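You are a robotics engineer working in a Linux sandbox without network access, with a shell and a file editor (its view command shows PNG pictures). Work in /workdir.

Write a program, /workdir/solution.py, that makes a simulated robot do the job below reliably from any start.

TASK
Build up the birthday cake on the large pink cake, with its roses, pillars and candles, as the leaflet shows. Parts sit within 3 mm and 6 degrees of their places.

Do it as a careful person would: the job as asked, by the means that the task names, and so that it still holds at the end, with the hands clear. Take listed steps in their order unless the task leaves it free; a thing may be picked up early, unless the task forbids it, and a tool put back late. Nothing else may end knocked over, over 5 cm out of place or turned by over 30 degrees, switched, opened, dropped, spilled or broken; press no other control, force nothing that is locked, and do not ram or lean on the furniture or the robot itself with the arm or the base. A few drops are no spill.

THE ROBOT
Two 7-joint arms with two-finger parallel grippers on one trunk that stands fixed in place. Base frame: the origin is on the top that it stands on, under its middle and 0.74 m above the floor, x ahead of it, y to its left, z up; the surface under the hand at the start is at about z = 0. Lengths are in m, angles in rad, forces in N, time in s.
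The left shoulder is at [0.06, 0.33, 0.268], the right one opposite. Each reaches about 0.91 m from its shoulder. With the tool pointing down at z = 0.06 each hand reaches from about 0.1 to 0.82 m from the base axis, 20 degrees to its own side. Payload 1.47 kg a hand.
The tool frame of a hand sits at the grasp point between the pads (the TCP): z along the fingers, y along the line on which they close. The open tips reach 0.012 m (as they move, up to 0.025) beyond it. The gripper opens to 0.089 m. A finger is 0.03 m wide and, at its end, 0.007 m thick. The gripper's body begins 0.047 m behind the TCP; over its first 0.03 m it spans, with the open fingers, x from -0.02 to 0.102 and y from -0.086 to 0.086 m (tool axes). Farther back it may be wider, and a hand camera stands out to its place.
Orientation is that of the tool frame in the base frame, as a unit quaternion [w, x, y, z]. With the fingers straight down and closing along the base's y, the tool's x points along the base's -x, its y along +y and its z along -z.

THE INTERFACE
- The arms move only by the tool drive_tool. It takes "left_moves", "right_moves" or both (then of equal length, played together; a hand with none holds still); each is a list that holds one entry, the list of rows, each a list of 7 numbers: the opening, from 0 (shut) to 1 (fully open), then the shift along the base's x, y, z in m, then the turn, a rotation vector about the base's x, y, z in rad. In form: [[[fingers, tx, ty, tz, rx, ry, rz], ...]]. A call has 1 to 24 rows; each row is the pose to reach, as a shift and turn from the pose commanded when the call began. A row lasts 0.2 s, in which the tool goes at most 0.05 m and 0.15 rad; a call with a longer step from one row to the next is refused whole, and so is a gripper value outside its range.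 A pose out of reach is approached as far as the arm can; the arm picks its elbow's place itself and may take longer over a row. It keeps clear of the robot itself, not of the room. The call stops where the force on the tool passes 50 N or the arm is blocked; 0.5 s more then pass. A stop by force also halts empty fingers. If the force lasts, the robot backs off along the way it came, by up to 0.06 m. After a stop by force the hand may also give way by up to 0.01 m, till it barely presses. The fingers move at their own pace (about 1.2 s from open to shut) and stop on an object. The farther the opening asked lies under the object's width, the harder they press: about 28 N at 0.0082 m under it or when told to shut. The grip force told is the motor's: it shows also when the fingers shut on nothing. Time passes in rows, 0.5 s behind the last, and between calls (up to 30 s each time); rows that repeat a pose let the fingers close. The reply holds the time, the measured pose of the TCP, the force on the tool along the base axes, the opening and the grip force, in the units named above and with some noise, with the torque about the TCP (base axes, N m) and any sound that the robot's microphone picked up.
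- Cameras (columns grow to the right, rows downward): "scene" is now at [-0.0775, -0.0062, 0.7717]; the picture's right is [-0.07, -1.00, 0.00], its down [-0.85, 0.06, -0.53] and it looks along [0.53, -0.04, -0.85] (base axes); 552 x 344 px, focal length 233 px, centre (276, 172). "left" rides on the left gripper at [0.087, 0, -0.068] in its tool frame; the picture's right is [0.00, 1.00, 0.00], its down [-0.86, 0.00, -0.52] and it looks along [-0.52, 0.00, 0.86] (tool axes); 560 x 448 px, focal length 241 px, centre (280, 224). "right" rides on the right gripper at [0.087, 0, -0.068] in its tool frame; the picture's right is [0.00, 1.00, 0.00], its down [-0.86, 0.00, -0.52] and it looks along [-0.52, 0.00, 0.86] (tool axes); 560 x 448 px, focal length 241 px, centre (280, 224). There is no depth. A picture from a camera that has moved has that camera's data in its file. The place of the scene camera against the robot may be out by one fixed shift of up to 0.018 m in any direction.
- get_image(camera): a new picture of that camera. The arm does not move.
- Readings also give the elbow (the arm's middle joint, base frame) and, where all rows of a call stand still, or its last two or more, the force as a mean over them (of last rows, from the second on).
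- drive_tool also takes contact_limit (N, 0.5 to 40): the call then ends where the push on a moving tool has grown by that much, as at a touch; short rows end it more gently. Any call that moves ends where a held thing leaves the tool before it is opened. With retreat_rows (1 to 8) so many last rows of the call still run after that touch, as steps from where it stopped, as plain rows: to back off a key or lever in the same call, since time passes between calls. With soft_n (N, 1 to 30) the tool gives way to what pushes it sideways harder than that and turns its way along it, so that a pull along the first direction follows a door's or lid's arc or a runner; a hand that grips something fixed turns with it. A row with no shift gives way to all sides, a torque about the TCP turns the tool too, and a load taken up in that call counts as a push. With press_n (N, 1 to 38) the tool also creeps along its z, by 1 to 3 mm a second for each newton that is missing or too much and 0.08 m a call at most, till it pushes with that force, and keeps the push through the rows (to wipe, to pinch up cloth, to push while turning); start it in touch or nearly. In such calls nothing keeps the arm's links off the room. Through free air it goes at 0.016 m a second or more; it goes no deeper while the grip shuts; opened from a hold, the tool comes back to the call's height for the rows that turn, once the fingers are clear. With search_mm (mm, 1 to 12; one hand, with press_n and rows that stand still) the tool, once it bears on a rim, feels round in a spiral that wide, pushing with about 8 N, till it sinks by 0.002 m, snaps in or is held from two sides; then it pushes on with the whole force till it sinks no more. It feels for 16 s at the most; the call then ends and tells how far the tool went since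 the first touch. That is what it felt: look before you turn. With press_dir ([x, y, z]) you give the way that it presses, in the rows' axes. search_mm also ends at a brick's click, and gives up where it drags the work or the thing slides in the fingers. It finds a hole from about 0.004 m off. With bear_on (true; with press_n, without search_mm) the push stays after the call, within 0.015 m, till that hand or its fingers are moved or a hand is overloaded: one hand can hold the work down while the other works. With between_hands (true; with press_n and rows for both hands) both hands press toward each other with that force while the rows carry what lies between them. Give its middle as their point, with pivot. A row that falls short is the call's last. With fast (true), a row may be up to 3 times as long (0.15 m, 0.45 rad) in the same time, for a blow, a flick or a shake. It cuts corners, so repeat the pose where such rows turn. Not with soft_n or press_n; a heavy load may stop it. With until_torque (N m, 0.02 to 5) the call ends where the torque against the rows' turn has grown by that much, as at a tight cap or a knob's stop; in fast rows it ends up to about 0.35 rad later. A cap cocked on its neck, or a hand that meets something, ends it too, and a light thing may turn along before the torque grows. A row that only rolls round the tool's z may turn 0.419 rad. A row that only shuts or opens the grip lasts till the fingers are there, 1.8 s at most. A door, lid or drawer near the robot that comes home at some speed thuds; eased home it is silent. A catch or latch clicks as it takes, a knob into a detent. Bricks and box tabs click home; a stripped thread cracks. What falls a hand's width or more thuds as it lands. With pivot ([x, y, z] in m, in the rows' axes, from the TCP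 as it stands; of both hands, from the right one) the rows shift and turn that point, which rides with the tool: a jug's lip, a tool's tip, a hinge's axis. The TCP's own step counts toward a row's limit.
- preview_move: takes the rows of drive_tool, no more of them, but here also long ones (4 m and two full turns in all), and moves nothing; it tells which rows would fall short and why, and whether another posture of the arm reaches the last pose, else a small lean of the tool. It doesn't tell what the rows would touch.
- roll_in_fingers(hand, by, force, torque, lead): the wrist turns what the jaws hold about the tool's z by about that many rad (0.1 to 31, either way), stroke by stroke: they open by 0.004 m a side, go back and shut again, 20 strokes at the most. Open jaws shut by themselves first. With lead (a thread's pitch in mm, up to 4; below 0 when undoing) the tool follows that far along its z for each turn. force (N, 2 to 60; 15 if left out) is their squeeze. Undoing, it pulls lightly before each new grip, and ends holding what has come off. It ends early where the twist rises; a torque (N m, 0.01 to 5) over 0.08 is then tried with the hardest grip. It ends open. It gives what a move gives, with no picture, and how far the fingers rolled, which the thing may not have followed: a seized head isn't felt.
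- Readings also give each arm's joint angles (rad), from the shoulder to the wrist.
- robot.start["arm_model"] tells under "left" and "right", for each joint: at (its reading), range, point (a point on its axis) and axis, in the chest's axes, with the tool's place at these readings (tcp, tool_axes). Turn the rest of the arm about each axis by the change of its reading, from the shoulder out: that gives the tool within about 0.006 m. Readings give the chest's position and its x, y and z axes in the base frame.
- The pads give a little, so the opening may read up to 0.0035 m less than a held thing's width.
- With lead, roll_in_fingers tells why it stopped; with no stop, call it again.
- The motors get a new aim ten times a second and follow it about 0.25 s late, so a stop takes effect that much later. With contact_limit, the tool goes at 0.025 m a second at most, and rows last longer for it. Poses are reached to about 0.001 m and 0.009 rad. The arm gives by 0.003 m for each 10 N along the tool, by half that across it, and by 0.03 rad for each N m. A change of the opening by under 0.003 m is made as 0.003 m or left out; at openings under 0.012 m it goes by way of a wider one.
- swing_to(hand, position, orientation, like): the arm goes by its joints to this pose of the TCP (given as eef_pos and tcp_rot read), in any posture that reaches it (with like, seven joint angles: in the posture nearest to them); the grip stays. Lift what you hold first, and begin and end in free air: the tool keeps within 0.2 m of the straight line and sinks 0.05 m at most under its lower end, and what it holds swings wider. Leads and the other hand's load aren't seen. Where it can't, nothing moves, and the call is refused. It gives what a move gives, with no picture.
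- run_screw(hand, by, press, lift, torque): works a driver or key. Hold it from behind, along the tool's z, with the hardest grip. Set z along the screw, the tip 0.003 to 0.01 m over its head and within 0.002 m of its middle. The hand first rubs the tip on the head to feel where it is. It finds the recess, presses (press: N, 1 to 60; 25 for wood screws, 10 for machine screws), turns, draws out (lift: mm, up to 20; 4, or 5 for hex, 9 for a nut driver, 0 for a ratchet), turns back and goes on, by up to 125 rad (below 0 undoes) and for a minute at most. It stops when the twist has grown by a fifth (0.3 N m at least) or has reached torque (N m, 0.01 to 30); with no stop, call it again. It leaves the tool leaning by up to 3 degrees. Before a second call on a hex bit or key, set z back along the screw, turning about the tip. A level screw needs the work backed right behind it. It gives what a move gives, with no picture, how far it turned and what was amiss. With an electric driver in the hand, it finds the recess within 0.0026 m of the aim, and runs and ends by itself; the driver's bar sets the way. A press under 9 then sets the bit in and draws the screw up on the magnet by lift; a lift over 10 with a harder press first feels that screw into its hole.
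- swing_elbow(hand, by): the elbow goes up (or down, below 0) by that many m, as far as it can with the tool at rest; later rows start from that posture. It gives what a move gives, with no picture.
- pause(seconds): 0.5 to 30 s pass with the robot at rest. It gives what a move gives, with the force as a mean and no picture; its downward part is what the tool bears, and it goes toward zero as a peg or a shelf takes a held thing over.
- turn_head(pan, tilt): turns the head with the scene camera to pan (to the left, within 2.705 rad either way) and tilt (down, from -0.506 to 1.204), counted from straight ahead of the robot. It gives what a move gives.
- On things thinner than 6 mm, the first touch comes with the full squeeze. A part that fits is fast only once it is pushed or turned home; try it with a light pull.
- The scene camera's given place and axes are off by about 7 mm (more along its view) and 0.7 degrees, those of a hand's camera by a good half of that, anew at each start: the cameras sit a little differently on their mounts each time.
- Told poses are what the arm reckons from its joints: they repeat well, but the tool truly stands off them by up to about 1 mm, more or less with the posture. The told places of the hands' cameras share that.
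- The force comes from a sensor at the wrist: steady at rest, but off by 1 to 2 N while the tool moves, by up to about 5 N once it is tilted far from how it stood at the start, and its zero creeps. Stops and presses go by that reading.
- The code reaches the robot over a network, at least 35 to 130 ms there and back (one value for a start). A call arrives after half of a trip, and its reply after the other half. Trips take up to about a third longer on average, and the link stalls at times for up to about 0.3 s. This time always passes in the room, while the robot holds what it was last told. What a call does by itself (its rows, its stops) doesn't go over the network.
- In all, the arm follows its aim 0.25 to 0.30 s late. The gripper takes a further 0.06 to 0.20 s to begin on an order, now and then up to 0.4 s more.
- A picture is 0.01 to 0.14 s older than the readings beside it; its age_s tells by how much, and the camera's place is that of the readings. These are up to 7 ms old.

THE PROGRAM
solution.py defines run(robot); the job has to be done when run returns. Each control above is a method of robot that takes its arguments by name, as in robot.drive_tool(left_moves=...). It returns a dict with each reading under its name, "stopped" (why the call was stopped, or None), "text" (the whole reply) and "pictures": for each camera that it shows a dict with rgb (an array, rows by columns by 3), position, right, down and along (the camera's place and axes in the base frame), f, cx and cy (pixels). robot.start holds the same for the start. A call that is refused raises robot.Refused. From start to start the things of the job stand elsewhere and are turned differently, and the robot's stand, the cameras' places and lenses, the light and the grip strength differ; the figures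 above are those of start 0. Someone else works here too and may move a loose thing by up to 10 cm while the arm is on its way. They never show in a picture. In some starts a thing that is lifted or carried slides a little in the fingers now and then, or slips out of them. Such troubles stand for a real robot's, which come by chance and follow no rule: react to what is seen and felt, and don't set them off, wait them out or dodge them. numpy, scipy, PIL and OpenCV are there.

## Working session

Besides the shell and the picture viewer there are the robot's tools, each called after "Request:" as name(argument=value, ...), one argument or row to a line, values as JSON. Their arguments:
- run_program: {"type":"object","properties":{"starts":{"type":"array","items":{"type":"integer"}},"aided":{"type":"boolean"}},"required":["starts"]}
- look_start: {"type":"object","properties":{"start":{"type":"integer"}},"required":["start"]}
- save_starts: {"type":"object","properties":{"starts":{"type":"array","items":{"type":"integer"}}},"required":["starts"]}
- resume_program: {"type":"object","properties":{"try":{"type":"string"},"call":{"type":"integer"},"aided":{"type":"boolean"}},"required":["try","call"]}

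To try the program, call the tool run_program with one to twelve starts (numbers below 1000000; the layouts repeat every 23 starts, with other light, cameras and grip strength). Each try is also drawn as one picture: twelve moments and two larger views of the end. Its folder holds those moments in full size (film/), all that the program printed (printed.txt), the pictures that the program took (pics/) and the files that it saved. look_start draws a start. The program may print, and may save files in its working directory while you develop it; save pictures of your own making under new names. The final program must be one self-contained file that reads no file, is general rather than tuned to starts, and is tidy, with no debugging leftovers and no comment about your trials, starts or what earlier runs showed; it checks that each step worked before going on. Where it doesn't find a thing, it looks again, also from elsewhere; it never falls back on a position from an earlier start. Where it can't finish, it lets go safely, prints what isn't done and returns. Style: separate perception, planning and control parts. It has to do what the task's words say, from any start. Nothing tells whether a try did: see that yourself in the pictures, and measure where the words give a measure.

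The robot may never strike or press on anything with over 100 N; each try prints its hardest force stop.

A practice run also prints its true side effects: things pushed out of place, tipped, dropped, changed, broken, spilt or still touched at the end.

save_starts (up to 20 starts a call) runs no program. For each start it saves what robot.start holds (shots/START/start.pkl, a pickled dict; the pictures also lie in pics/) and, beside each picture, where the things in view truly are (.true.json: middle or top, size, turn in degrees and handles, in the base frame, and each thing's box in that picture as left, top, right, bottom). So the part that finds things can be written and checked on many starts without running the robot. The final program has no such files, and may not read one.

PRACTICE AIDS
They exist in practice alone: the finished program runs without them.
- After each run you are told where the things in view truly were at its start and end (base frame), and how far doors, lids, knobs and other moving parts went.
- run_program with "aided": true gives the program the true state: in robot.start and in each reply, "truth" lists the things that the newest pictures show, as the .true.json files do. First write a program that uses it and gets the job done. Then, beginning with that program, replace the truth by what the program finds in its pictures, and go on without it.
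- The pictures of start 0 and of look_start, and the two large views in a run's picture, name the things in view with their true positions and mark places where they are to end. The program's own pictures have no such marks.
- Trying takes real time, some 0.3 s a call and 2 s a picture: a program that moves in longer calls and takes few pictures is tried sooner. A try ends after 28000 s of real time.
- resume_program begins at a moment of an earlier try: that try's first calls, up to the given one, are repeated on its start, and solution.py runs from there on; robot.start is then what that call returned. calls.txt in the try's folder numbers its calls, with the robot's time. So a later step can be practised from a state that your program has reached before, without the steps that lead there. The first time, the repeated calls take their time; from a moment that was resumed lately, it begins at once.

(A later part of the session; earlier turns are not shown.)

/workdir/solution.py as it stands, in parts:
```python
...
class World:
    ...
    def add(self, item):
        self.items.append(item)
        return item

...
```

```bash
cd /workdir; cat tmp/build.sh; cat src/t_bear.py; cat src/u_job.py; cat src/z_run.py
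```

```text
#!/bin/bash
# usage: build.sh [extra files]  -> solution.py
cd /workdir; cat src/[a-x]_*.py "$@" > solution.py; python3 -m py_compile solution.py && wc -l solution.py
# ======================================================================================
# Control: the small cake
# ======================================================================================

LEAST_WEIGHT, PORTRAIT_FIT = 1.7, 0.15
SLIGHT_LEAN, MOST_LEAN = np.radians([4, 6])


class Bearer:
    """Carries the small cake on the fingers of both hands, which touch nothing but its board."""

    def __init__(self, arms, cake, plan):
        self.arms, self.cake, self.way, self.moves = arms, cake, plan.way, plan.moves
        self.holds, self.tare, self.portrait = {}, 0.0, None

    def mount(self):
        """Brings the cake onto the spike, or else back to where it stood; tells whether it got there.

        The cake slowly creeps in the fingers, so it is carried briskly.
        """
        self.approach(0)
        self.slip_under()
        lifted, aloft = raised(self.way[:1], [14 * MM, (self.way[-2] - self.way[0])[2, 3]])[0]
        self.carry(lifted, 2 * MM)
        home = self.way[0]
        if self.weight() > LEAST_WEIGHT and self.sits_well():
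            self.carry(aloft)
            self.keep_level()
            self.carry(self.way[-2])
            if self.thread():
                home = self.way[-1]
            else:
                self.bring_back(aloft, lifted)
        self.set_down(home)
        return home[2, 3] > lifted[2, 3]

    def miss(self):
        """How far the worst of the mounted cake's holes lies beside its place."""
        return norm((self.cake.holes() - transform(self.way[-1], SMALL_CAKE.holes))[:, :2]).max()

    def true_up(self):
        """Lifts the mounted cake a little on its spike, and sets it down nearer to its place."""
        self.approach(-1)
        self.slip_under()
        for pose in (self.pose(), self.way[-1]):
            self.carry(shifted(pose, UP * 6 * MM), 1.5 * MM, contact_limit=6)
        self.set_down(self.way[-1])

    def bring_back(self, aloft, lifted):
        """Carries the cake back over its stand, as long as it is still in the hands."""
        for pose in (self.way[-2], aloft):
            self.carry(pose)
            if self.weight() < LEAST_WEIGHT:
                raise Lost(SMALL_CAKE, pose[:3, 3])
        self.carry(lifted, contact_limit=8)

    def pose(self):
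        """Where the hands bear the cake."""
        return blend(*(self.arms.pose(hand) @ hold for hand, hold in self.holds.items()), 0.5)

    def note_pose(self, pose):
        self.holds = {hand: inverse(self.arms.pose(hand)) @ pose for hand in HANDS}

    def look(self):
        """How far the cake truly leans, its pose once it is set level, and the tool poses for that."""
        pose, fit = self.portrait.find([self.arms.picture(hand) for hand in HANDS], self.pose())
        pose = pose if fit > PORTRAIT_FIT else self.pose()
        return angle_between(pose[:3, 2], -UP), *righted(pose, {hand: self.arms.pose(hand) for hand in HANDS})

    def sits_well(self):
        """Whether the cake has come up level. If it has slid, it is brought back over its stand."""
        lifted = self.pose()
        lean, pose, _ = self.look()
        if lean > MOST_LEAN:
            self.note_pose(pose)
            self.carry(lifted, 1 * MM, contact_limit=5)
        return lean <= MOST_LEAN

    def keep_level(self):
        """Sets the cake level if it has slid in the fingers, for the more it leans, the faster it slides."""
        for _ in range(3):
            lean, pose, tools = self.look()
            if lean < SLIGHT_LEAN:
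                return
            self.arms.slide_all(tools, 2 * MM, 1)
            self.note_pose(pose)

    def weight(self):
        self.arms.rest()
        return -sum(self.arms.force(hand)[2] for hand in HANDS) - self.tare

    def carry(self, goal, pace=20 * MM, **options):
        for _ in range(4):
            if not (self.arms.bear(self.pose(), goal, pace, **options) and self.arms.was_false_alarm()):
                return

    def bring_to(self, height, pace, **options):
        self.carry(shifted(self.pose(), UP * (height - self.pose()[2, 3])), pace, **options)

    def beside(self, pose, back, slack=RIM_SLACK):
        """The tool poses for a cake at that pose, with the fingers just clear of its rim and drawn back that far."""
        return {move.hand: drawn_back(outward(pose @ inverse(move.hold), pose, slack), back) for move in self.moves}

    def closer(self, tools, distance):
        """The tool poses, each moved level toward the other by that distance."""
        sides = {hand: unit((tool - self.cake.pose)[:3, 3] * [1, 1, 0]) for hand, tool in tools.items()}
        return {hand: shifted(tools[hand], distance * unit(sides[OTHER[hand]] - sides[hand])) for hand in HANDS}

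    def approach(self, end):
        """Takes both hands to their places beside the cake, at the given end of its way."""
        tools = self.beside(self.way[end], STAND_OFF)
        for move in self.moves:
            self.arms.grip(move.hand, move.opening)
        for first, second in (self.moves[::-1], self.moves):
            self.arms.go(first.hand, tools[first.hand], first.joints[end])
            with contextlib.suppress(NoWay):
                return self.arms.go(second.hand, tools[second.hand], second.joints[end], may_shift_other=False)
        raise NoWay('no free way for both arms')

    def slip_under(self):
        """Slides the fingers down beside the cake's board, and then in under its rim."""
        for back, pace in ((25 * MM, 10 * MM), (0, 3 * MM)):
            if self.arms.slide_all(self.beside(self.cake.pose, back), pace, 2, contact_limit=5):
                self.arms.slide_all(self.beside(self.cake.pose, STAND_OFF), 10 * MM)
                raise Setback('the fingers met something on their way under the small cake')
        self.tare = self.weight()
        self.arms.slide_all(self.closer(self.beside(self.cake.pose, 0, 0), SQUEEZE), 1 * MM, 2, contact_limit=14)
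        self.note_pose(self.cake.pose)
        self.portrait = Portrait([self.arms.picture(hand) for hand in HANDS], self.cake, self.arms.planner.random)

    def thread(self):
        """Lowers the cake over the spike's tip. If the tip takes its weight, it has missed, and it tries beside that."""
        home = self.way[-1]
        tip = home[2, 3] + SMALL_CAKE.entry
        for shift in [np.zeros(3), *(3.5 * MM * circle(6))]:
            self.keep_level()
            self.carry(shifted(home, shift + UP * (SMALL_CAKE.entry + 7 * MM)), 6 * MM)
            full = self.weight()
            if full < LEAST_WEIGHT:
                break
            self.bring_to(tip - 6 * MM, 1.2 * MM, contact_limit=5)
            if self.weight() > 0.35 * full:
                return True
            self.bring_to(tip + 7 * MM, 1.5 * MM)
        return False

    def set_down(self, home):
        """Lowers the cake till it stands, and draws the fingers out from under it."""
        self.bring_to(home[2, 3] - 1 * MM, 1 * MM, contact_limit=5)
        self.cake.place(home)
        self.release()

    def release(self):
        """Takes the hands straight apart, so as not to turn the cake, and then away."""
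        pose = self.pose()
        self.arms.slide_all(self.closer({hand: self.arms.pose(hand) for hand in HANDS}, -SQUEEZE), 1 * MM, 1)
        self.arms.slide_all(self.beside(pose, 0, RIM_SLACK + 1 * MM), 1.5 * MM, 1)
        self.arms.slide_all(self.beside(pose, STAND_OFF, RIM_SLACK + 1 * MM), 8 * MM)


# ======================================================================================
# Control: the job
# ======================================================================================

FAIR_COST, DETOUR_COST, PATIENCE = 8.0, 4.5, 12
TOUCH, PUSH, PULL = 3.0, 6.5, 14.0
PLAY, SNUG = 0.7 * MM, 1.7 * MM


class Builder:
    """Brings the parts into their seats, one after the other."""

    def __init__(self, robot):
        self.world = World()
        self.planner = Planner(robot.start, self.world)
        self.handling = Handling(self.planner)
        self.arms = Arms(robot, self.planner)
        self.scout = Scout(self.arms)
        self.close_views, self.detours = {}, collections.Counter()
        self.held, self.fumbles = None, 0

    def build(self):
        """Takes the leaflet's steps in order. The roses, which stay within reach, are checked again at the end."""
        for attempts_left in (2, 1, 0):
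            try:
                self.scout.survey()
                break
            except Setback:
                if not attempts_left:
                    raise
                self.arms.park()
        for seats in self.scout.seats + self.scout.seats[:1]:
            self.complete(seats)
            if len(seats) > 1:
                with contextlib.suppress(NoWay):
                    self.scout.review(seats)
                self.complete(seats)

    def finish(self):
        """Puts down whatever is still in a hand, and takes the hands away from the work."""
        for _ in range(3):
            with contextlib.suppress(Setback):
                if self.held:
                    self.lay_down([])
        with contextlib.suppress(Setback):
            self.arms.park()

    def undone(self):
        """The names of the parts that are not in their places."""
        if not self.scout.seats:
            return ['all parts']
        return [seat.shape.name for seats in self.scout.seats for seat in seats if not seat.part]

    def complete(self, seats):
        """Works till the seats of one step are filled, and sorts out what goes wrong on the way."""
        trouble, in_vain = None, 0
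        while free := [seat for seat in seats if not seat.part]:
            if in_vain > PATIENCE:
                raise trouble or Setback(f'a {free[0].shape.name} would not go into its place')
            self.handling.whim = 0.1 * max(in_vain - 1, 0)
            try:
                if trouble:
                    self.recover(trouble)
                trouble = None
                self.advance(free)
            except Setback as setback:
                trouble = setback
            in_vain = 0 if any(seat.part for seat in free) else in_vain + 1

    def recover(self, trouble):
        """Finds out again what the trouble has put in doubt."""
        self.close_views.clear()
        if self.held:
            self.fumbles += 1
            self.feel()
        if isinstance(trouble, NoWay):
            self.arms.park()
        elif isinstance(trouble, Lost) and trouble.shape in PARTS:
            self.scout.search(trouble.shape, trouble.spot)
        elif isinstance(trouble, Lost):
            self.scout.search_cake(trouble.shape)

    def advance(self, seats):
        """Takes one step toward filling the seats: seats a part, or brings it to where it is easier to take."""
        if self.held:
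            hand, thing, hold = self.held
            put = self.insertion(seats, thing, hand, hold[None], np.zeros(1)) if self.fumbles < 3 else None
        elif seats[0].shape is SMALL_CAKE:
            return self.mount(seats[0])
        else:
            thing, pick, put = self.choose(seats)
            if seat := self.seat_under(thing, seats):
                return self.confirm(thing, seat)
            if pick is None:
                return self.shove(thing)
            self.take(thing, pick)
        if put is None:
            return self.lay_down(seats)
        return self.insert(min(seats, key=lambda seat: norm((put.tool @ put.hold - seat.pose)[:3, 3])), put)

    def mount(self, seat):
        """Sets the small cake on the spike, once there is room for the hands on both sides of it."""
        scout, small = self.scout, self.scout.small
        if scout.lacking(HOLDER):
            scout.search(HOLDER, small.top)
        scout.check_spike(seat)
        scout.locate(small, 20 * MM)
        plan = plan_cradle(self.handling, small, seat)
        if plan is None:
            return self.clear_stand(seat)
        bearer = Bearer(self.arms, small, plan)
        if not bearer.mount():
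            raise Setback('the small cake did not get onto the spike')
        for attempts_left in (2, 1, 0):
            scout.locate(small, 8 * MM, 12 * MM)
            if norm(small.top - seat.pose[:3, 3]) > 4 * MM:
                raise Setback('the small cake does not sit on the plate')
            if bearer.miss() < SNUG or not attempts_left:
                break
            with contextlib.suppress(Setback):
                bearer.true_up()
        seat.part = small
        return None

    def clear_stand(self, seat):
        """Takes away a loose part that keeps the hands from the small cake."""
        small = self.scout.small
        near = sorted(self.scout.loose(HOLDER) + self.scout.loose(CANDLE), key=lambda thing: small.distance(thing.middle))
        thing = next((thing for i, thing in enumerate(near) if plan_cradle(self.handling, small, seat, near[:i + 1])), None)
        if thing is None:
            raise Setback('no way to take the small cake')
        self.close_views[thing] = self.scout.inspect(thing)
        detour = self.handling.paired(thing, functools.partial(self.laying, thing), False)
        if detour is None:
            return self.shove(thing)
        self.take(thing, detour[0])
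        return self.lay_down([])

    @staticmethod
    def seat_under(thing, seats):
        """The seat in which a part stands already, or None."""
        for seat in seats:
            miss = thing.top - seat.pose[:3, 3]
            if seat.shape is thing.shape and thing.axis[2] < -0.99 and norm(miss[:2]) < 3 * MM and miss[2] < seat.shape.entry - 4 * MM:
                return seat
        return None

    def choose(self, seats):
        """The part to take next, and its pick and insertion if it has any. Awkward parts go first, while there is most room."""
        shapes = dict.fromkeys(seat.shape for seat in seats)
        plans, parts = [], [thing for shape in shapes for thing in self.scout.loose(shape)]
        for thing in sorted(parts, key=lambda thing: -thing.axis[2]):
            if thing not in self.close_views:
                self.close_views[thing] = self.scout.inspect(thing)
            if self.seat_under(thing, seats):
                return thing, None, None
            direct = self.handling.paired(thing, functools.partial(self.insertion, seats, thing), True)
            if direct:
                plans.append((direct[1].cost, thing, *direct))
            toll = DETOUR_COST * (1 + self.detours[thing])
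            if not direct or direct[1].cost > toll + 1:
                detour = self.handling.paired(thing, functools.partial(self.laying, thing), False)
                if detour:
                    plans.append((detour[1].cost + toll, thing, detour[0], None))
            if any(plan[0] < FAIR_COST for plan in plans):
                break
        if plans:
            return min(plans, key=lambda plan: plan[0])[1:]
        if len(parts) < len(seats):
            raise Lost(next(seat.shape for seat in seats if self.scout.lacking(seat.shape)), seats[0].mouth)
        return min(parts, key=lambda thing: self.detours[thing]), None, None

    def insertion(self, seats, thing, hand, holds, costs):
        return self.handling.insertion(hand, thing, holds, costs, [seat for seat in seats if seat.shape is thing.shape])

    def layings(self, thing, hand, holds, costs, count):
        return self.handling.layings(hand, thing, holds, costs, self.handling.free_spots(hand, self.scout.board, thing), count)

    def laying(self, thing, hand, holds, costs):
        return next(iter(self.layings(thing, hand, holds, costs, 1)), None)

    def serves(self, put, thing, seats):
        """Whether a part that this move has laid down can then be taken straight to a seat."""
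        pose = put.tool @ put.hold
        floor = level_under(pose[:3, 3], [self.world.mat()])
        lying = Thing(thing.shape, frame(axes_along(pose[:3, 2] * [1, 1, 0], UP), pose[:3, 3] * [1, 1, 0] + UP * (floor + thing.shape.radius)))
        self.world.add(lying)
        plan = self.handling.paired(lying, functools.partial(self.insertion, seats, lying), True)
        self.world.items.remove(lying)
        return plan is not None and plan[1].cost < FAIR_COST

    def shove(self, thing):
        """Gets a part out of a corner: pushes it from behind if there is room for that, else drags it by its top."""
        self.detours[thing] += 1
        plans = {on_top: move for on_top in (False, True) if (move := self.handling.shoving(thing, on_top))}
        if not plans:
            raise Setback(f'no way to take a {thing.name}')
        on_top, move = min(plans.items(), key=lambda plan: plan[1].cost)
        arms, hand, shift = self.arms, move.hand, (move.tool @ move.hold - thing.pose)[:3, 3]
        self.handling.shunned.append(move.tool)
        del self.close_views[thing]
        arms.grip(hand, move.opening)
        arms.go(hand, shifted(move.tool, UP * LIFT), move.joints)
        arms.slide(hand, shifted(move.tool, UP * (8 if on_top else 22) * MM), 12 * MM, 1)
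        touched = arms.slide(hand, shifted(move.tool, -UP * 5 * MM * on_top), 1.5 * MM, 1, contact_limit=TOUCH)
        start = arms.pose(hand)
        if on_top:
            arms.slide(hand, shifted(start, shift), 4 * MM, 1, press_n=5, press_dir=[0, 0, -1], contact_limit=PULL)
        elif not touched:
            arms.slide(hand, shifted(move.tool, shift), 4 * MM, 1, contact_limit=PUSH)
        thing.place(shifted(thing.pose, (arms.pose(hand) - start)[:3, 3] * [1, 1, 0]))
        arms.slide(hand, shifted(arms.pose(hand), UP * LIFT), 10 * MM)

    def take(self, thing, pick):
        """Closes in on the part, looks once more, pinches it and lifts it."""
        arms, hand, views, before = self.arms, pick.hand, self.close_views.pop(thing), thing.pose
        arms.grip(hand, pick.opening)
        arms.go(hand, drawn_back(pick.tool, STAND_OFF), pick.joints)
        self.scout.check(thing, views + [arms.picture(hand)])
        tool = self.handling.eased(hand, thing.pose @ inverse(before) @ pick.tool, pick)
        arms.slide(hand, drawn_back(tool, 22 * MM), rests=1)
        arms.slide(hand, tool, 4 * MM, 2, contact_limit=TOUCH + 1)
        barred = norm(arms.pose(hand)[:3, 3] - tool[:3, 3]) > 4 * MM
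        if barred or arms.grip(hand, 0.0) < 2.5 * MM:
            self.handling.shunned.append(tool)
            arms.grip(hand, pick.opening)
            arms.slide(hand, drawn_back(tool, STAND_OFF))
            raise Setback(f'the fingers {"did not get to" if barred else "missed"} a {thing.name}')
        self.world.items.remove(thing)
        self.note_hold(hand, thing, pinched(inverse(arms.pose(hand)) @ thing.pose, thing.shape))
        arms.slide(hand, shifted(arms.pose(hand), UP * 15 * MM), 5 * MM, contact_limit=PULL)
        arms.slide(hand, shifted(tool, UP * LIFT), 15 * MM)
        self.feel()

    def note_hold(self, hand, thing, hold):
        self.held = (hand, thing, hold)
        self.arms.load[hand] = thing.shape.balls(hold)

    def forget_hold(self):
        self.arms.load[self.held[0]], self.held, self.fumbles = np.zeros((0, 4)), None, 0

    def feel(self):
        """Makes sure that the part is still between the fingers."""
        hand, thing, _ = self.held
        self.arms.rest()
        if self.arms.opening(hand) < 2.5 * MM:
            self.forget_hold()
            raise Lost(thing.shape, self.arms.pose(hand)[:3, 3])

    def let_go(self, opening, rise):
        hand, thing, hold = self.held
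        tool = self.arms.pose(hand)
        self.arms.grip(hand, opening)
        self.forget_hold()
        self.world.add(thing).place(tool @ hold)
        self.arms.slide(hand, shifted(self.arms.pose(hand), UP * 15 * MM), 5 * MM)
        self.arms.slide(hand, shifted(tool, UP * rise))

    def lay_down(self, seats):
        """Lays the held part on a free spot, if possible so that it is easy to take to one of the seats."""
        hand, thing, hold = self.held
        puts = self.layings(thing, hand, hold[None], np.zeros(1), 10)
        if not puts:
            raise Setback(f'no place to lay down a {thing.name}')
        meant = thing.shape is not PLATE and any(seat.shape is thing.shape for seat in seats)
        put = next((put for put in puts if meant and self.serves(put, thing, seats)), puts[0])
        self.arms.go(hand, shifted(put.tool, UP * LIFT), put.joints)
        self.feel()
        self.arms.slide(hand, shifted(put.tool, UP * 15 * MM))
        self.arms.slide(hand, shifted(put.tool, -UP * MM), 2 * MM, 1, contact_limit=TOUCH)
        self.let_go(put.opening, LIFT)
        self.detours[thing] += 1

    def measure_hold(self, seat, put, trust, sides):
        """Looks at the held part over its seat and corrects the hold; returns the part's pose."""
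        arms, (hand, thing, hold) = self.arms, self.held
        thing.place(arms.pose(hand) @ hold)
        views = self.scout.register(self.scout.watch(hand, thing, seat, put.joints, sides), seat, thing.solids)
        pose = fit_held(thing.shape, [view.past(self.world.solids()) for view in views], thing.pose,
                        arms.pose(hand), self.planner.random, trust)
        self.note_hold(hand, thing, inverse(arms.pose(hand)) @ pose)
        return pose

    def align(self, seat, put, trust, sides):
        """Hovers over the seat till it is known how the part lies in the hand; returns the move that fits that, or None."""
        arms, (hand, thing, _), entry = self.arms, self.held, seat.shape.entry
        for _ in range(4):
            hover = shifted(put.tool, UP * (entry + HOVER - (put.tool @ put.hold - seat.pose)[2, 3]))
            if norm((arms.pose(hand) - hover)[:3, 3]) > 0.03 or np.abs(arms.joints(hand) - put.joints[1]).max() > 0.45:
                arms.go(hand, shifted(put.tool, UP * (entry + LIFT)), put.joints)
            arms.slide(hand, hover, 12 * MM, 1)
            self.feel()
            pose = self.measure_hold(seat, put, trust, sides)
            put = self.handling.insertion(hand, thing, self.held[2][None], np.zeros(1), [seat], pose)
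            if put is None or (steps_between(arms.pose(hand), put.tool, 1, 0.09) == 1 and norm((pose - seat.pose)[:2, 3]) < 5 * MM):
                break
        return put

    def feel_in(self, seat, put, count, span):
        """Lowers the held part into the seat's mouth, trying beside the aim if it bears on the rim; tells whether it went in.

        Once its tapered tip is past the rim, it gets a firmer push.
        """
        arms, hand, entry = self.arms, put.hand, seat.shape.entry
        mouth = shifted(put.tool, UP * (entry - (put.tool @ put.hold - seat.pose)[2, 3]))
        for probe in probes(seat, put.tool, count, span):
            arms.slide(hand, shifted(probe @ mouth, UP * 4 * MM), 6 * MM, 2)
            arms.slide(hand, shifted(probe @ mouth, UP * 3 * MM), 1 * MM, 2)
            idle = arms.force(hand)[2]
            for limit in (TOUCH, PUSH - 1.5):
                stopped = arms.slide(hand, shifted(probe @ mouth, -UP * min(0.6 * entry, 8 * MM)), 0.8 * MM, 2, contact_limit=limit)
                if not stopped and arms.force(hand)[2] - idle < limit / 2:
                    return True
                if (mouth - arms.pose(hand))[2, 3] < 3.5 * MM:
                    break
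            arms.slide(hand, shifted(arms.pose(hand), UP * 8 * MM), 4 * MM)
        return False

    def use_play(self, hand, seat):
        """Shifts a part within the play of its hole, to make up for the small cake standing a little off its place."""
        for base in self.scout.placed():
            if base.part is seat.host:
                miss = min((transform(base.pose, base.shape.holes) - seat.mouth) * [1, 1, 0], key=norm)
                self.arms.slide(hand, shifted(self.arms.pose(hand), miss * PLAY / max(norm(miss), 2.5 * PLAY)))

    def insert(self, seat, put):
        """Brings the held part over its seat, feels it in and pushes it home."""
        (hand, thing, hold), planned = self.held, put.tool
        if thing.shape is PLATE:
            self.note_hold(hand, thing, self.scout.find_feet(hand, hold))
            put = self.insertion([seat], thing, hand, self.held[2][None], np.zeros(1))
        for trust, sides, count, span in ((0.11, 1, 2, 2 * MM), (0.02, 2, 6, 2 * MM), (0.02, 2, 8, 3.5 * MM)):
            put = put and self.align(seat, put, trust, sides)
            if put and self.feel_in(seat, put, count, span):
                self.use_play(hand, seat)
                self.arms.press(hand, put.tool[2, 3], PUSH)
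                self.let_go(put.opening, seat.shape.entry + LIFT)
                return self.confirm(thing, seat)
        self.handling.shunned.append(planned)
        self.arms.slide(hand, shifted(self.arms.pose(hand), UP * LIFT))
        return self.lay_down([seat])

    def confirm(self, thing, seat):
        """Checks that the part stands in its seat, and pushes it down while it stands proud."""
        self.close_views.pop(thing, None)
        for _ in range(3):
            height = self.scout.gauge(thing, seat)
            if height < 1.8 * MM:
                seat.part = thing
                return thing.place(seat.pose)
            thing.place(shifted(seat.pose, UP * height))
            tamp = self.seat_under(thing, [seat]) and self.handling.tamping(thing, seat)
            if not tamp:
                break
            self.arms.grip(tamp.hand, 0.0)
            self.arms.go(tamp.hand, shifted(tamp.tool, UP * LIFT), tamp.joints)
            self.arms.slide(tamp.hand, shifted(tamp.tool, UP * (height + 3 * MM)), 12 * MM, 1)
            self.arms.press(tamp.hand, tamp.tool[2, 3], PUSH)
            self.arms.slide(tamp.hand, shifted(tamp.tool, UP * LIFT))
        raise Setback(f'a {thing.name} does not go home')


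def run(robot):
    builder = Builder(robot)
    try:
        builder.build()
    except Exception as error:
        print(f'Stopped: {error}.')
    builder.finish()
    undone = builder.undone()
    print('Not in place: ' + ', '.join(undone) + '.' if undone else 'The cake is built.')
```

```bash
cd /workdir; bash tmp/build.sh src/z_run.py; cp solution.py tmp/final_v3.py; cp -r src tmp/src_bak7; python3 -m pyflakes solution.py 2>&1 | head; python3 - <<'E'
import re,ast,collections
s=open('solution.py').read()
t=ast.parse(s)
names=set()
for n in ast.walk(t):
    if isinstance(n,(ast.FunctionDef,ast.ClassDef)): names.add(n.name)
for n in t.body:
    if isinstance(n,ast.Assign):
        for x in ast.walk(n.targets[0]):
            if isinstance(x,ast.Name): names.add(x.id)
    if isinstance(n,(ast.Import,ast.ImportFrom)):
        for a in n.names: names.add((a.asname or a.name).split('.')[0])
for n in sorted(names):
    if len(re.findall(r'\b'+re.escape(n)+r'\b',s))<2: print('unused',n)
E
grep -n "print\|open(" solution.py; cat tmp/t90.py | head -60; cat tmp/t91.py; cat tmp/t93.py; cat tmp/t82.py
```

```text
2909 solution.py
python3.13: No module named pyflakes
unused run
2906:        print(f'Stopped: {error}.')
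2909:    print('Not in place: ' + ', '.join(undone) + '.' if undone else 'The cake is built.')
import numpy as np
D={
27:((425,157,-90),(425,156,91),[(454,185),(453,128),(397,185)],[(360,194),(361,119),(490,120),(490,194),(425,232)],[(404,134),(404,133),(403,176),(447,177),(447,135)]),
40:((465,-33,136),(466,-33,135),[(425,-34),(505,-33),(466,-73),(464,7)],[(447,-106),(519,-85),(537,-12),(393,-54),(411,19),(483,40)],[(496,-33),(495,-33),(435,-33),(464,-3)]),
101:((463,-32,135),(465,-31,134),[(464,9),(504,-32)],[(410,21),(482,41),(536,-12),(391,-51)],[(435,-30),(464,-2),(494,-32),(464,-62),(465,-2),(494,-31)]),
102:((488,-34,133),(488,-34,132),[(486,-74),(528,-35),(489,6),(448,-32)],[(437,21),(510,38),(466,-105),(539,-89),(561,-17),(415,-50)],[(518,-36),(486,-64),(490,-4),(458,-33)]),
104:((451,-32,135),(452,-33,137),[(451,8),(451,-72),(491,-32)],[(432,-104),(379,-51),(524,-12),(504,-85),(398,21),(471,41)],[(421,-34),(451,-4),(481,-32),(452,-62)]),
105:((428,-55,132),(429,-55,130),[(426,-95),(429,-15),(388,-54),(467,-57)],[(501,-39),(354,-71),(405,-126),(478,-111),(377,1),(450,17)],[(398,-52),(431,-25),(426,-84)]),
107:((463,-32,135),(463,-31,135),[(503,-32),(463,8),(463,-72)],[(536,-13),(516,-85),(410,22),(391,-51),(444,-104),(483,41)],[(493,-31),(433,-31),(432,-31),(463,-2)]),
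110:((500,41,43),(501,41,134),[(540,39),(460,42),(501,80)],[(428,63),(571,19),(482,114)],[(530,40),(530,39),(501,71),(500,11),(470,41)]),
111:((497,160,88),(497,160,86),[(470,189),(527,187)],[(561,120),(563,195),(500,236),(434,200)],[(519,180),(474,141),(517,137),(520,180),(477,183)]),
116:((463,-21,134),(464,-22,133),[(423,-20),(464,19),(504,-22)],[(411,33),(390,-39),(536,-3),(515,-75),(443,-93),(484,51)],[(494,-23),(463,-52),(465,8),(434,-21),(463,-51)]),
118:((463,-32,135),(462,-31,134),[(463,-72),(463,9),(503,-32)],[(444,-103),(391,-51),(410,21),(482,41),(536,-12),(517,-85)],[(492,-33),(492,-32),(462,-61),(431,-30)]),
121:((519,191,3),(519,190,89),[(546,220),(549,164)],[(485,124),(559,127),(478,254),(553,257),(594,194),(444,187)],[(540,168),(541,168),(540,211),(498,168),(499,211),(499,210)])}
if __name__=='__main__':
  for s,(b,sm,pi,ro,ca) in D.items():
    c=np.array(b[:2])
    def e(P,r,n,f):
        a=np.radians(b[2]+f+360*np.arange(n)/n); N=c+r*np.c_[np.cos(a),np.sin(a)]
        return max(np.linalg.norm(N-p,axis=1).min() for p in P)
    print(s,'rose %.1f pillar %.1f small %.1f (%d deg) holder/candle %.1f'%(e(ro,75,12,0),e(pi,40,4,45),np.linalg.norm(c-sm[:2]),(sm[2]-b[2]+45)%90-45,e(ca,30,4,45)))
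import numpy as np,glob,json,sys
from PIL import Image,ImageDraw
from t90 import D; C={k:v[0][:2] for k,v in D.items()}
keys=[int(a) for a in sys.argv[1:]]
W=330;H=400
M=Image.new('RGB',(W*6,H*len(keys)//2))
for i,s in enumerate(keys):
    c=np.array([*C[s],160])/1000
    js=sorted(glob.glob(f'runs/034_start{s}/pics/*.json'),key=lambda p:int(p.split('/')[-1].split('_')[0]))[::-1]
    picked=[]
    for p in js[:8]:
        j=json.load(open(p)); R=np.array([j['right'],j['down'],j['along']]); e=np.array(j['position'])
        az=np.arctan2(*(e-c)[1::-1])
        P=np.array([c+[x,y,z] for x in(-.07,.07) for y in(-.07,.07) for z in(-.09,.11)]); q=(P-e)@R.T; uv=q[:,:2]/q[:,2:]*j['f']+[j['cx'],j['cy']]
        picked.append((p,uv,az))
    sel=[picked[0]]
    while len(sel)<3: sel.append(max(picked,key=lambda x:min(abs(np.angle(np.exp(1j*(x[2]-y[2])))) for y in sel)))
    for k,(p,uv,az) in enumerate(sel):
        lo=np.maximum(uv.min(0),0); hi=np.minimum(uv.max(0),[560,448]); im=Image.open(p[:-4]+'png').crop((*lo.astype(int),*hi.astype(int)))
        f=min(W/im.width,H/im.height); im=im.resize((int(im.width*f),int(im.height*f)),Image.LANCZOS); ImageDraw.Draw(im).text((3,3),f'{s} {p.split("/")[-1][:-5]}',fill='yellow')
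        M.paste(im,(W*(3*(i%2)+k),H*(i//2)))
M.save('tmp/m.png')
import sys,re,glob
for p in sorted(glob.glob(f'runs/{sys.argv[1]}_start*/calls.txt')):
    L=[l.split() for l in open(p)]
    t=''.join({'d':'d','s':'s','p':'.','g':'I','t':'T'}[l[3][0]] for l in L)
    for m in re.finditer(r'\.d+\.IId\.II[d.I]*s[s.I]*',t): print(p.split('/')[1],m.start()+1,m.group())
import sys,re
for s in sys.argv[2:]:
    L=[l.split() for l in open(f'runs/{sys.argv[1]}_start{s}/calls.txt')]
    t=''.join({'d':'d','s':'s','p':'.','g':'I','t':'T'}[l[3][0]] for l in L)
    runs=[(m.start()+1,float(L[m.start()][1]),m.group().count('I')) for m in re.finditer(r'[s.I]+',t) if m.group().count('I')>=7]
    print(s,'long looking spells (call,time,pictures):',runs)
```

```bash
cd /workdir; cat src/s_scout.py
```

```text
# ======================================================================================
# Control: looking
# ======================================================================================

PARTS = {PLATE: 1, ROSES['red']: 3, ROSES['yellow']: 3, CANDLE: 4, PILLAR: 4, HOLDER: 4}
NO_FIT, FAINT_FIT, CLEAR_FIT, MARKS_FIT = 0.08, 0.17, 0.28, 0.2
SEARCHED_HALF = np.array([0.56, 0.30])


class Scout:
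    """Takes the cameras to where they can see, and keeps the world up to date."""

    def __init__(self, arms):
        self.arms, self.planner, self.world = arms, arms.planner, arms.planner.world
        self.random = self.planner.random
        self.mat = self.board = self.cake = self.small = None
        self.seats, self.phantoms = [], []

    def look_at(self, hands, points, blockers, earlier, ranges, elevations, rival=None):
        """A picture of the points; the other arm stays put if its balls are given as the rival."""
        arms, eyes = self.arms, [view.eye for view in earlier]
        options = [option for hand in hands
                   for option in self.planner.viewpoints(hand, arms.mounts[hand], points, blockers, eyes, ranges, elevations,
                                                         arms.joints(hand), arms.body(hand), rival)]
        return arms.picture(arms.go_to_any(options, rival is None))

    def sweep(self, centre, half, heights):
        """Yields pictures, without end, that together show a patch of the table from many sides."""
        points = self.cells(centre, half - 0.03, [MAT_TOP], half.min() / 7).reshape(-1, 3)
        points = points[np.min([norm((points - arm.shoulder)[:, :2]) for arm in self.planner.arms.values()], 0) > 0.1]
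        tall = [solid for item in self.world.items if item.summit > 0.07 and item not in UNSEEN for solid in item.solids]
        coverage = Coverage(self.planner, self.arms.mounts, points, heights, tall)
        while True:
            options = [coverage.next_views(hand, self.arms.joints(hand), self.arms.body(hand)) for hand in HANDS]
            view = self.arms.picture(self.arms.go_to_any(sum(options, [])))
            coverage.note(view.pose)
            yield view

    def cells(self, centre, half, heights, step):
        """A grid (x, y, z, 3) of points round a place, lined up with the mat."""
        sides = [np.arange(-extent, extent, step) for extent in half]
        points = transform(frame(self.mat[:3, :3], centre * [1, 1, 0]), grid(*sides, heights))
        return points.reshape(*map(len, sides), len(heights), 3)

    def survey(self):
        """Finds everything on the table, and where the cameras sit on the hands."""
        self.world.reset()
        self.find_table()
        if Box(self.mat, MAT_HALF).distance(UNSEEN[1].centre) < 0.07:
            self.world.items.remove(UNSEEN[1])
        sweep = self.sweep(self.mat[:3, 3], SEARCHED_HALF, (0.34, 0.45))
        views = list(itertools.islice(sweep, 10))
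        views += self.calibrate(views, sweep)
        self.find_furniture(views)
        for _ in range(3):
            cells = self.cells(self.board[:3, 3], SEARCHED_HALF, np.arange(1, 14) * 5 * MM, 5 * MM)
            if not sum(self.add_parts(shape, views, cells) for shape in PARTS):
                return
            views += itertools.islice(sweep, 3)

    def find_table(self):
        """Finds the grey mat with the head, which looks round if it does not show."""
        self.mat, fit = find_mat(View(self.arms.robot.start['pictures']['scene']))
        for pan in (0.0, 0.4, -0.4):
            if fit > 0.3:
                return
            self.arms.park()
            self.arms.robot.turn_head(pan=pan, tilt=1.0)
            self.mat, fit = find_mat(self.arms.picture(None))
        raise Setback('the board was not found')

    def calibrate(self, views, sweep):
        """Finds the large cake and the cameras' mounts, and returns the pictures taken for that."""
        recent, taken = views, []
        for _ in range(3):
            top = find_pink_disc([view.past() for view in recent], self.mat)
            if top is not None:
                fresh = []
                for hand, side in itertools.product(HANDS, (-1, 0, 1)):
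                    with contextlib.suppress(NoWay):
                        fresh.append(self.look_down(hand, top, side))
                pose, mounts, agreeing = calibrate([view.past() for view in recent + fresh], top)
                taken += fresh
                if agreeing > 0.75:
                    break
            recent = list(itertools.islice(sweep, 6))
            taken += recent
        else:
            raise Setback('the large cake was not found')
        self.arms.mounts.update(mounts)
        for view in views + taken:
            view.pose = view.tool @ mounts[view.hand]
        if not first_hole_is_red([view.past() for view in fresh or recent], pose):
            pose = pose @ frame(about(2, np.pi))
        self.cake = self.world.add(Thing(BIG_CAKE, pose))
        return taken

    def look_down(self, hand, target, side):
        """A picture from above and to one side, with the picture's right turned that way."""
        azimuth = azimuth_of(target - self.planner.arms[hand].shoulder) + 1.7 * side
        offsets = grid(*[np.arange(-2, 3) * 0.02] * 2, [0, 0.04, 0.1, 0.16])
        eyes = target + direction(azimuth) * (0.12 if side else 0.03) + UP * 0.25 + offsets
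        poses = camera_poses(self.arms.mounts[hand], target, eyes)
        costs = 8 * norm(offsets)[:, None, None] + 2 * angle_between(poses[..., :3, 0], direction(azimuth))
        options = self.planner.choose(hand, poses.reshape(-1, 4, 4), costs.ravel(), self.arms.joints(hand), self.arms.body(hand))
        return self.arms.picture(self.arms.go_to_any(options))

    def find_furniture(self, views):
        """Finds the board, the leaflet and the small cake, and with that frees the arms to go low."""
        seen = [view.past(self.cake.solids) for view in views]
        self.board, fit = find_board(seen, self.mat)
        if fit < 0.12:
            raise Setback('the racks were not found')
        for hand in HANDS:
            self.arms.casts[hand] = colour_cast([view for view in seen if view.hand == hand], self.board).astype(np.float32)
        for view in views:
            view.tints -= self.arms.casts[view.hand]
        self.world.items.insert(0, board_at(self.board))
        self.add_leaflet(seen)
        stand = transform(self.board, STAND_PLACE[None])[0] * [1, 1, 0] + UP * (STAND_TOP + SMALL_CAKE.length)
        pose, fit = match_holes(seen, SMALL_CAKE, upright(stand), 0.02, np.radians(np.arange(90)))
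        self.small = self.world.add(Thing(SMALL_CAKE, pose))
        self.seats = seats_of(self.cake, self.small)
        self.world.items[:] = [item for item in self.world.items if item not in UNSEEN]

    def add_leaflet(self, views):
        """Finds the leaflet roughly, and then exactly with a look at each of its sides."""
        sheet, fit = find_leaflet(views, self.board, self.random)
        if fit < 0.1:
            return
        for side in (-1, 1):
            edge = transform(sheet, SHEET_HALF * grid([0], [side], [-0.6, 0, 0.6]) + [0.02, 0, 0])
            with contextlib.suppress(NoWay):
                view = self.look_at(HANDS, edge, leaflet_at(sheet).solids, [], [0.3, 0.36, 0.42], [1.0, 1.25, 0.75, 1.5])
                views = views + [view.past(self.cake.solids)]
        sheet, fit = find_leaflet(views, self.board, self.random)
        if fit > 0.15:
            self.world.add(leaflet_at(sheet))

    def add_parts(self, shape, views, cells, least=FAINT_FIT):
        """Adds those parts of a shape that the world lacks and the views show; returns how many it still lacks.

        Places where a close look has already shown nothing are doubted. The clearest parts are added first,
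        for one that lies in a heap with them shows well only once they are known.
        """
        while lacking := self.lacking(shape):
            found = find_parts(shape, views, cells, self.world, lacking, self.random)
            found = sorted(((fit - 0.1 * self.doubts(thing), thing) for fit, thing in found), key=lambda entry: -entry[0])[:lacking]
            if not [self.world.add(thing) for fit, thing in found if fit > max(least, 0.65 * found[0][0])]:
                break
        return lacking

    def doubts(self, thing):
        """How often a close look has shown no such part in that place."""
        return sum(phantom.shape is thing.shape and phantom.distance(thing.middle) < 5 * MM for phantom in self.phantoms)

    def lacking(self, shape):
        return PARTS[shape] - sum(thing.shape is shape for thing in self.world.things())

    def placed(self):
        return [seat for step in self.seats for seat in step if seat.part]

    def loose(self, shape):
        placed = [seat.part for seat in self.placed()]
        return [thing for thing in self.world.things() if thing.shape is shape and thing not in placed]

    def forget(self, thing):
        """Gives up a part that is not where it was thought to be."""
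        self.world.items.remove(thing)
        raise Lost(thing.shape, thing.middle)

    def inspect(self, thing):
        """Looks at a loose part from two sides, or more if it shows poorly, and corrects its pose; returns the views."""
        shape, views, fit = thing.shape, [], 0.0
        points = thing.top + np.outer(np.linspace(0, 0.7 * shape.length, 4), thing.axis) + UP * min(shape.radius, 5 * MM)
        cells = self.cells(thing.middle, np.full(2, 0.02 + shape.radius), thing.middle[2] + np.arange(-5, 6) * 4 * MM, 4 * MM)
        while len(views) < 2 or (len(views) < 4 and -NO_FIT < fit < CLEAR_FIT):
            views.append(self.look_at(HANDS, points, self.world.solids([thing]), views, 0.14 + 1.2 * shape.radius + np.array([0, 0.04, 0.09]),
                                      [0.85 if len(views) < 2 else 0.55, 0.65, 1.1, 1.35]))
            if len(views) > 1:
                found = find_parts(shape, views, cells, self.world.without(thing), 0, self.random, [thing.middle])
                fit, seen = found[0] if found else (-1.0, None)
        if fit < (NO_FIT if self.doubts(thing) else FAINT_FIT):
            self.phantoms.append(thing)
            self.forget(thing)
        thing.place(seen.pose)
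        return views

    def check(self, thing, views):
        """Corrects a loose part's pose with the help of the last view. It has to show there, unless it has been found anew."""
        views, platforms = [view.past(self.world.solids([thing])) for view in views], self.world.platforms(thing.middle, 0.08)
        fit = Fitter(thing.shape, views[-1:], self.random, platforms).refine(thing.pose, 1.5 * MM, 0.05, 0.02, rounds=5)[2]
        if fit < NO_FIT and views[-1].sees(thing.middle, thing.shape.radius) and not self.doubts(thing):
            self.phantoms.append(thing)
            self.forget(thing)
        fitter = Fitter(thing.shape, views, self.random, platforms)
        level, plumb = abs(thing.axis[2]) < 1e-6, abs(thing.axis[2]) > 1 - 1e-6
        thing.place(fitter.refine(thing.pose, 1.2 * MM, 0 if plumb else (0 if level else 0.06, 0.06), 0.02)[0])

    def search(self, shape, spot):
        """Looks for a missing part round the spot, and then all over the table, where in the end a faint trace will do."""
        heights = np.arange(1, max(thing.summit for thing in self.world.things()) / 5 / MM + 6) * 5 * MM
        near = spot, np.full(2, 0.17), (0.24, 0.36), [(3, 0.25), (2, 0.25)]
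        far = self.board[:3, 3], SEARCHED_HALF + 0.1, (0.3, 0.45), [(8, 0.25), (4, FAINT_FIT), (4, 0.0)]
        for centre, half, eye_heights, rounds in (near, far):
            sweep, views = self.sweep(centre, half, eye_heights), []
            for count, least in rounds:
                views += itertools.islice(sweep, count)
                if not self.add_parts(shape, views, self.cells(centre, half, heights, 5 * MM), least):
                    return

    def landmarks(self, cake, focus, hidden=None):
        """The marks by which a cake is found; one of its holes may be hidden by a part that is not yet noted there."""
        filled = [seat for seat in self.placed() if seat.host is cake and seat.hole is not None]
        holes = sorted(set(range(len(cake.shape.holes))) - {seat.hole for seat in filled} - {hidden})
        return Landmarks(cake, holes, [seat.part for seat in filled], focus)

    def move(self, thing, motion):
        """Notes that a thing has moved, with all that it carries."""
        thing.place(motion @ thing.pose)
        for seat in self.placed():
            if seat.host is thing:
                self.move(seat.part, motion)

    def register(self, views, seat, held=(), hidden=None):
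        """Corrects the place of the seat's cake and the views so that both agree about the seat; returns the views."""
        marks, solids, views = self.landmarks(seat.host, seat.mouth, hidden), self.world.solids() + list(held), list(views)
        found = {i: marks.offset(view.past(solids, 11 * MM)) for i, view in enumerate(views) if unit(view.eye - seat.mouth)[2] > 0.33}
        offsets = {i: offset for i, (offset, fit, _) in found.items() if fit > MARKS_FIT}
        if not offsets:
            if any(fit < MARKS_FIT / 2 and shown > 0.8 for _, fit, shown in found.values()):
                raise Lost(seat.host.shape, seat.host.top)
            return views
        shift = common_shift([views[i] for i in offsets], np.array(list(offsets.values())), seat.mouth)
        self.move(seat.host, frame(origin=shift))
        for i, offset in offsets.items():
            sight = unit(seat.mouth - views[i].eye)
            views[i] = views[i].moved(shift - sight * (shift @ sight) - offset)
        return views

    def views_round(self, thing, ranges, elevations):
        """Two pictures of a thing's top from different sides."""
        points, views = thing.top + UP * MM + 0.6 * thing.shape.radii[0] * circle(4), []
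        for _ in range(2):
            views.append(self.look_at(HANDS, points, self.world.solids([thing]), views, ranges, elevations))
        return views

    def locate(self, cake, span, rise=0.0):
        """Corrects a cake's pose by its marks; it may be off by that much sideways and upward."""
        views = self.views_round(cake, 1.5 * cake.shape.radius + np.array([0.06, 0.1, 0.15]), [0.85, 1.05, 0.7])
        marks = self.landmarks(cake, cake.top)
        views = [view.past(self.world.solids([cake, *marks.parts])) for view in views]
        motion, fit = marks.motion(views, span, np.pi / 4, rise, self.random)
        if fit < MARKS_FIT:
            raise Lost(cake.shape, cake.top)
        self.move(cake, motion)

    def search_cake(self, shape):
        """Looks for a cake that is not where it was."""
        if shape is SMALL_CAKE:
            return self.locate(self.small, 40 * MM)
        views = itertools.islice(self.sweep(self.cake.top, np.full(2, 0.2), (0.36, 0.45)), 4)
        top = find_pink_disc([view.past() for view in views], self.mat)
        if top is not None:
            self.move(self.cake, frame(origin=(top - self.cake.top) * [1, 1, 0]))
        return self.locate(self.cake, 20 * MM)

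    def check_spike(self, seat):
        """Makes sure that the large cake still bears the plate's spike under the small cake's seat."""
        plate = next(other.part for other in self.placed() if other.shape is PLATE)
        self.register(self.views_round(plate, [0.22, 0.26, 0.3], [0.7, 0.9]), seat)

    def gauge(self, part, seat):
        """How far a part that has been left in a seat is from home."""
        cameras = {hand: self.arms.pose(hand) @ self.arms.mounts[hand] for hand in HANDS}
        views = [self.arms.picture(hand) for hand, camera in cameras.items()
                 if norm(seat.mouth - camera[:3, 3]) < 0.3 and angle_between(seat.mouth - camera[:3, 3], camera[:3, 2]) < 0.75]
        for attempt in range(3):
            if attempt or not views:
                views = [self.look_at(HANDS, part.top[None] + UP * MM, self.world.solids([part]), views, [0.16, 0.2, 0.25], [0.6, 0.8])]
            views = self.register(views, seat, hidden=seat.hole)
            height, fit = height_over_seat([view.past(self.world.solids([part])) for view in views], seat)
            if fit > FAINT_FIT:
                return height
        return self.forget(part)

    def review(self, seats):
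        """Looks over filled seats; one whose part does not show in it counts as free again."""
        views = []
        while seats and len(views) < 4:
            tops = np.array([seat.part.top + UP * MM for seat in seats])
            views.append(self.look_at(HANDS, tops, self.world.solids(), views, [0.2, 0.25, 0.3], [0.75, 0.6, 0.95]))
            found = [height_over_seat([views[-1].past(self.world.solids([seat.part]))], seat) for seat in seats]
            seats = [seat for seat, (height, fit) in zip(seats, found) if fit < FAINT_FIT or height > 4 * MM]
        for seat in seats:
            seat.part = None

    def watch(self, hand, thing, seat, track, sides):
        """Pictures of a thing held over its seat: one from its hand, and some from the other.

        `track` lists the postures that the hand is about to take.
        """
        ends = thing.top + np.outer(thing.shape.length - np.array([0, 5, 12, 22]) * MM, thing.axis)
        points = np.vstack([seat.mouth + UP * MM + 3 * MM * circle(3), ends])
        if thing.shape is PLATE:
            points = transform(thing.pose, FEET * [1.3, 1.3, 0.8])
        ranges = np.array([0.14, 0.17, 0.21, 0.27]) + (0.04 if thing.shape is PLATE else 0)
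        return self.look_across(hand, points, [self.arms.picture(hand)], ranges, [0.6, 0.45, 0.8], track, sides)

    def look_across(self, hand, points, views, ranges, elevations, track, sides):
        """Adds to the views some from the other hand, as far as it finds room beside this one."""
        arms, views = self.arms, list(views)
        blockers = self.world.solids() + self.planner.arms[hand].solids(arms.joints(hand), arms.pose(hand), arms.opening(hand))
        rival = self.planner.occupied(hand, np.vstack([*track, arms.joints(hand)]), arms.body(hand))
        for _ in range(sides):
            with contextlib.suppress(NoWay):
                views.append(self.look_at([OTHER[hand]], points, blockers, views, ranges, elevations, rival))
        return views

    def find_feet(self, hand, hold):
        """Holds the plate up, where the other hand can see its feet from the side; returns the hold turned to match them."""
        arms, outward = self.arms, np.array([1, np.sign(self.planner.arms[hand].shoulder[1]), 1])
        for middle in np.array([[0.48, 0.08, 0.31], [0.52, 0.0, 0.36], [0.45, 0.16, 0.4]]) * outward:
            offsets = grid(*[[-0.04, 0, 0.04]] * 2, [0, 0.04])
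            tools = upright(middle + offsets)[:, None] @ spins(12) @ inverse(hold)
            costs = 10 * norm(offsets)[:, None] - tools[..., 1, 0] * outward[1]
            arms.go_to_any(self.planner.choose(hand, tools.reshape(-1, 4, 4), costs.ravel(), arms.joints(hand), arms.body(hand)))
            plate = arms.pose(hand) @ hold
            views = self.look_across(hand, transform(plate, FEET + UP * 4 * MM), [], [0.18, 0.21, 0.25], [-0.03, -0.1], [], 2)
            if views:
                pose, fit = turn_to_feet([view.past() for view in views], plate)
                if fit > FAINT_FIT:
                    return hold @ inverse(plate) @ pose
        raise Setback("the plate's feet do not show")
```

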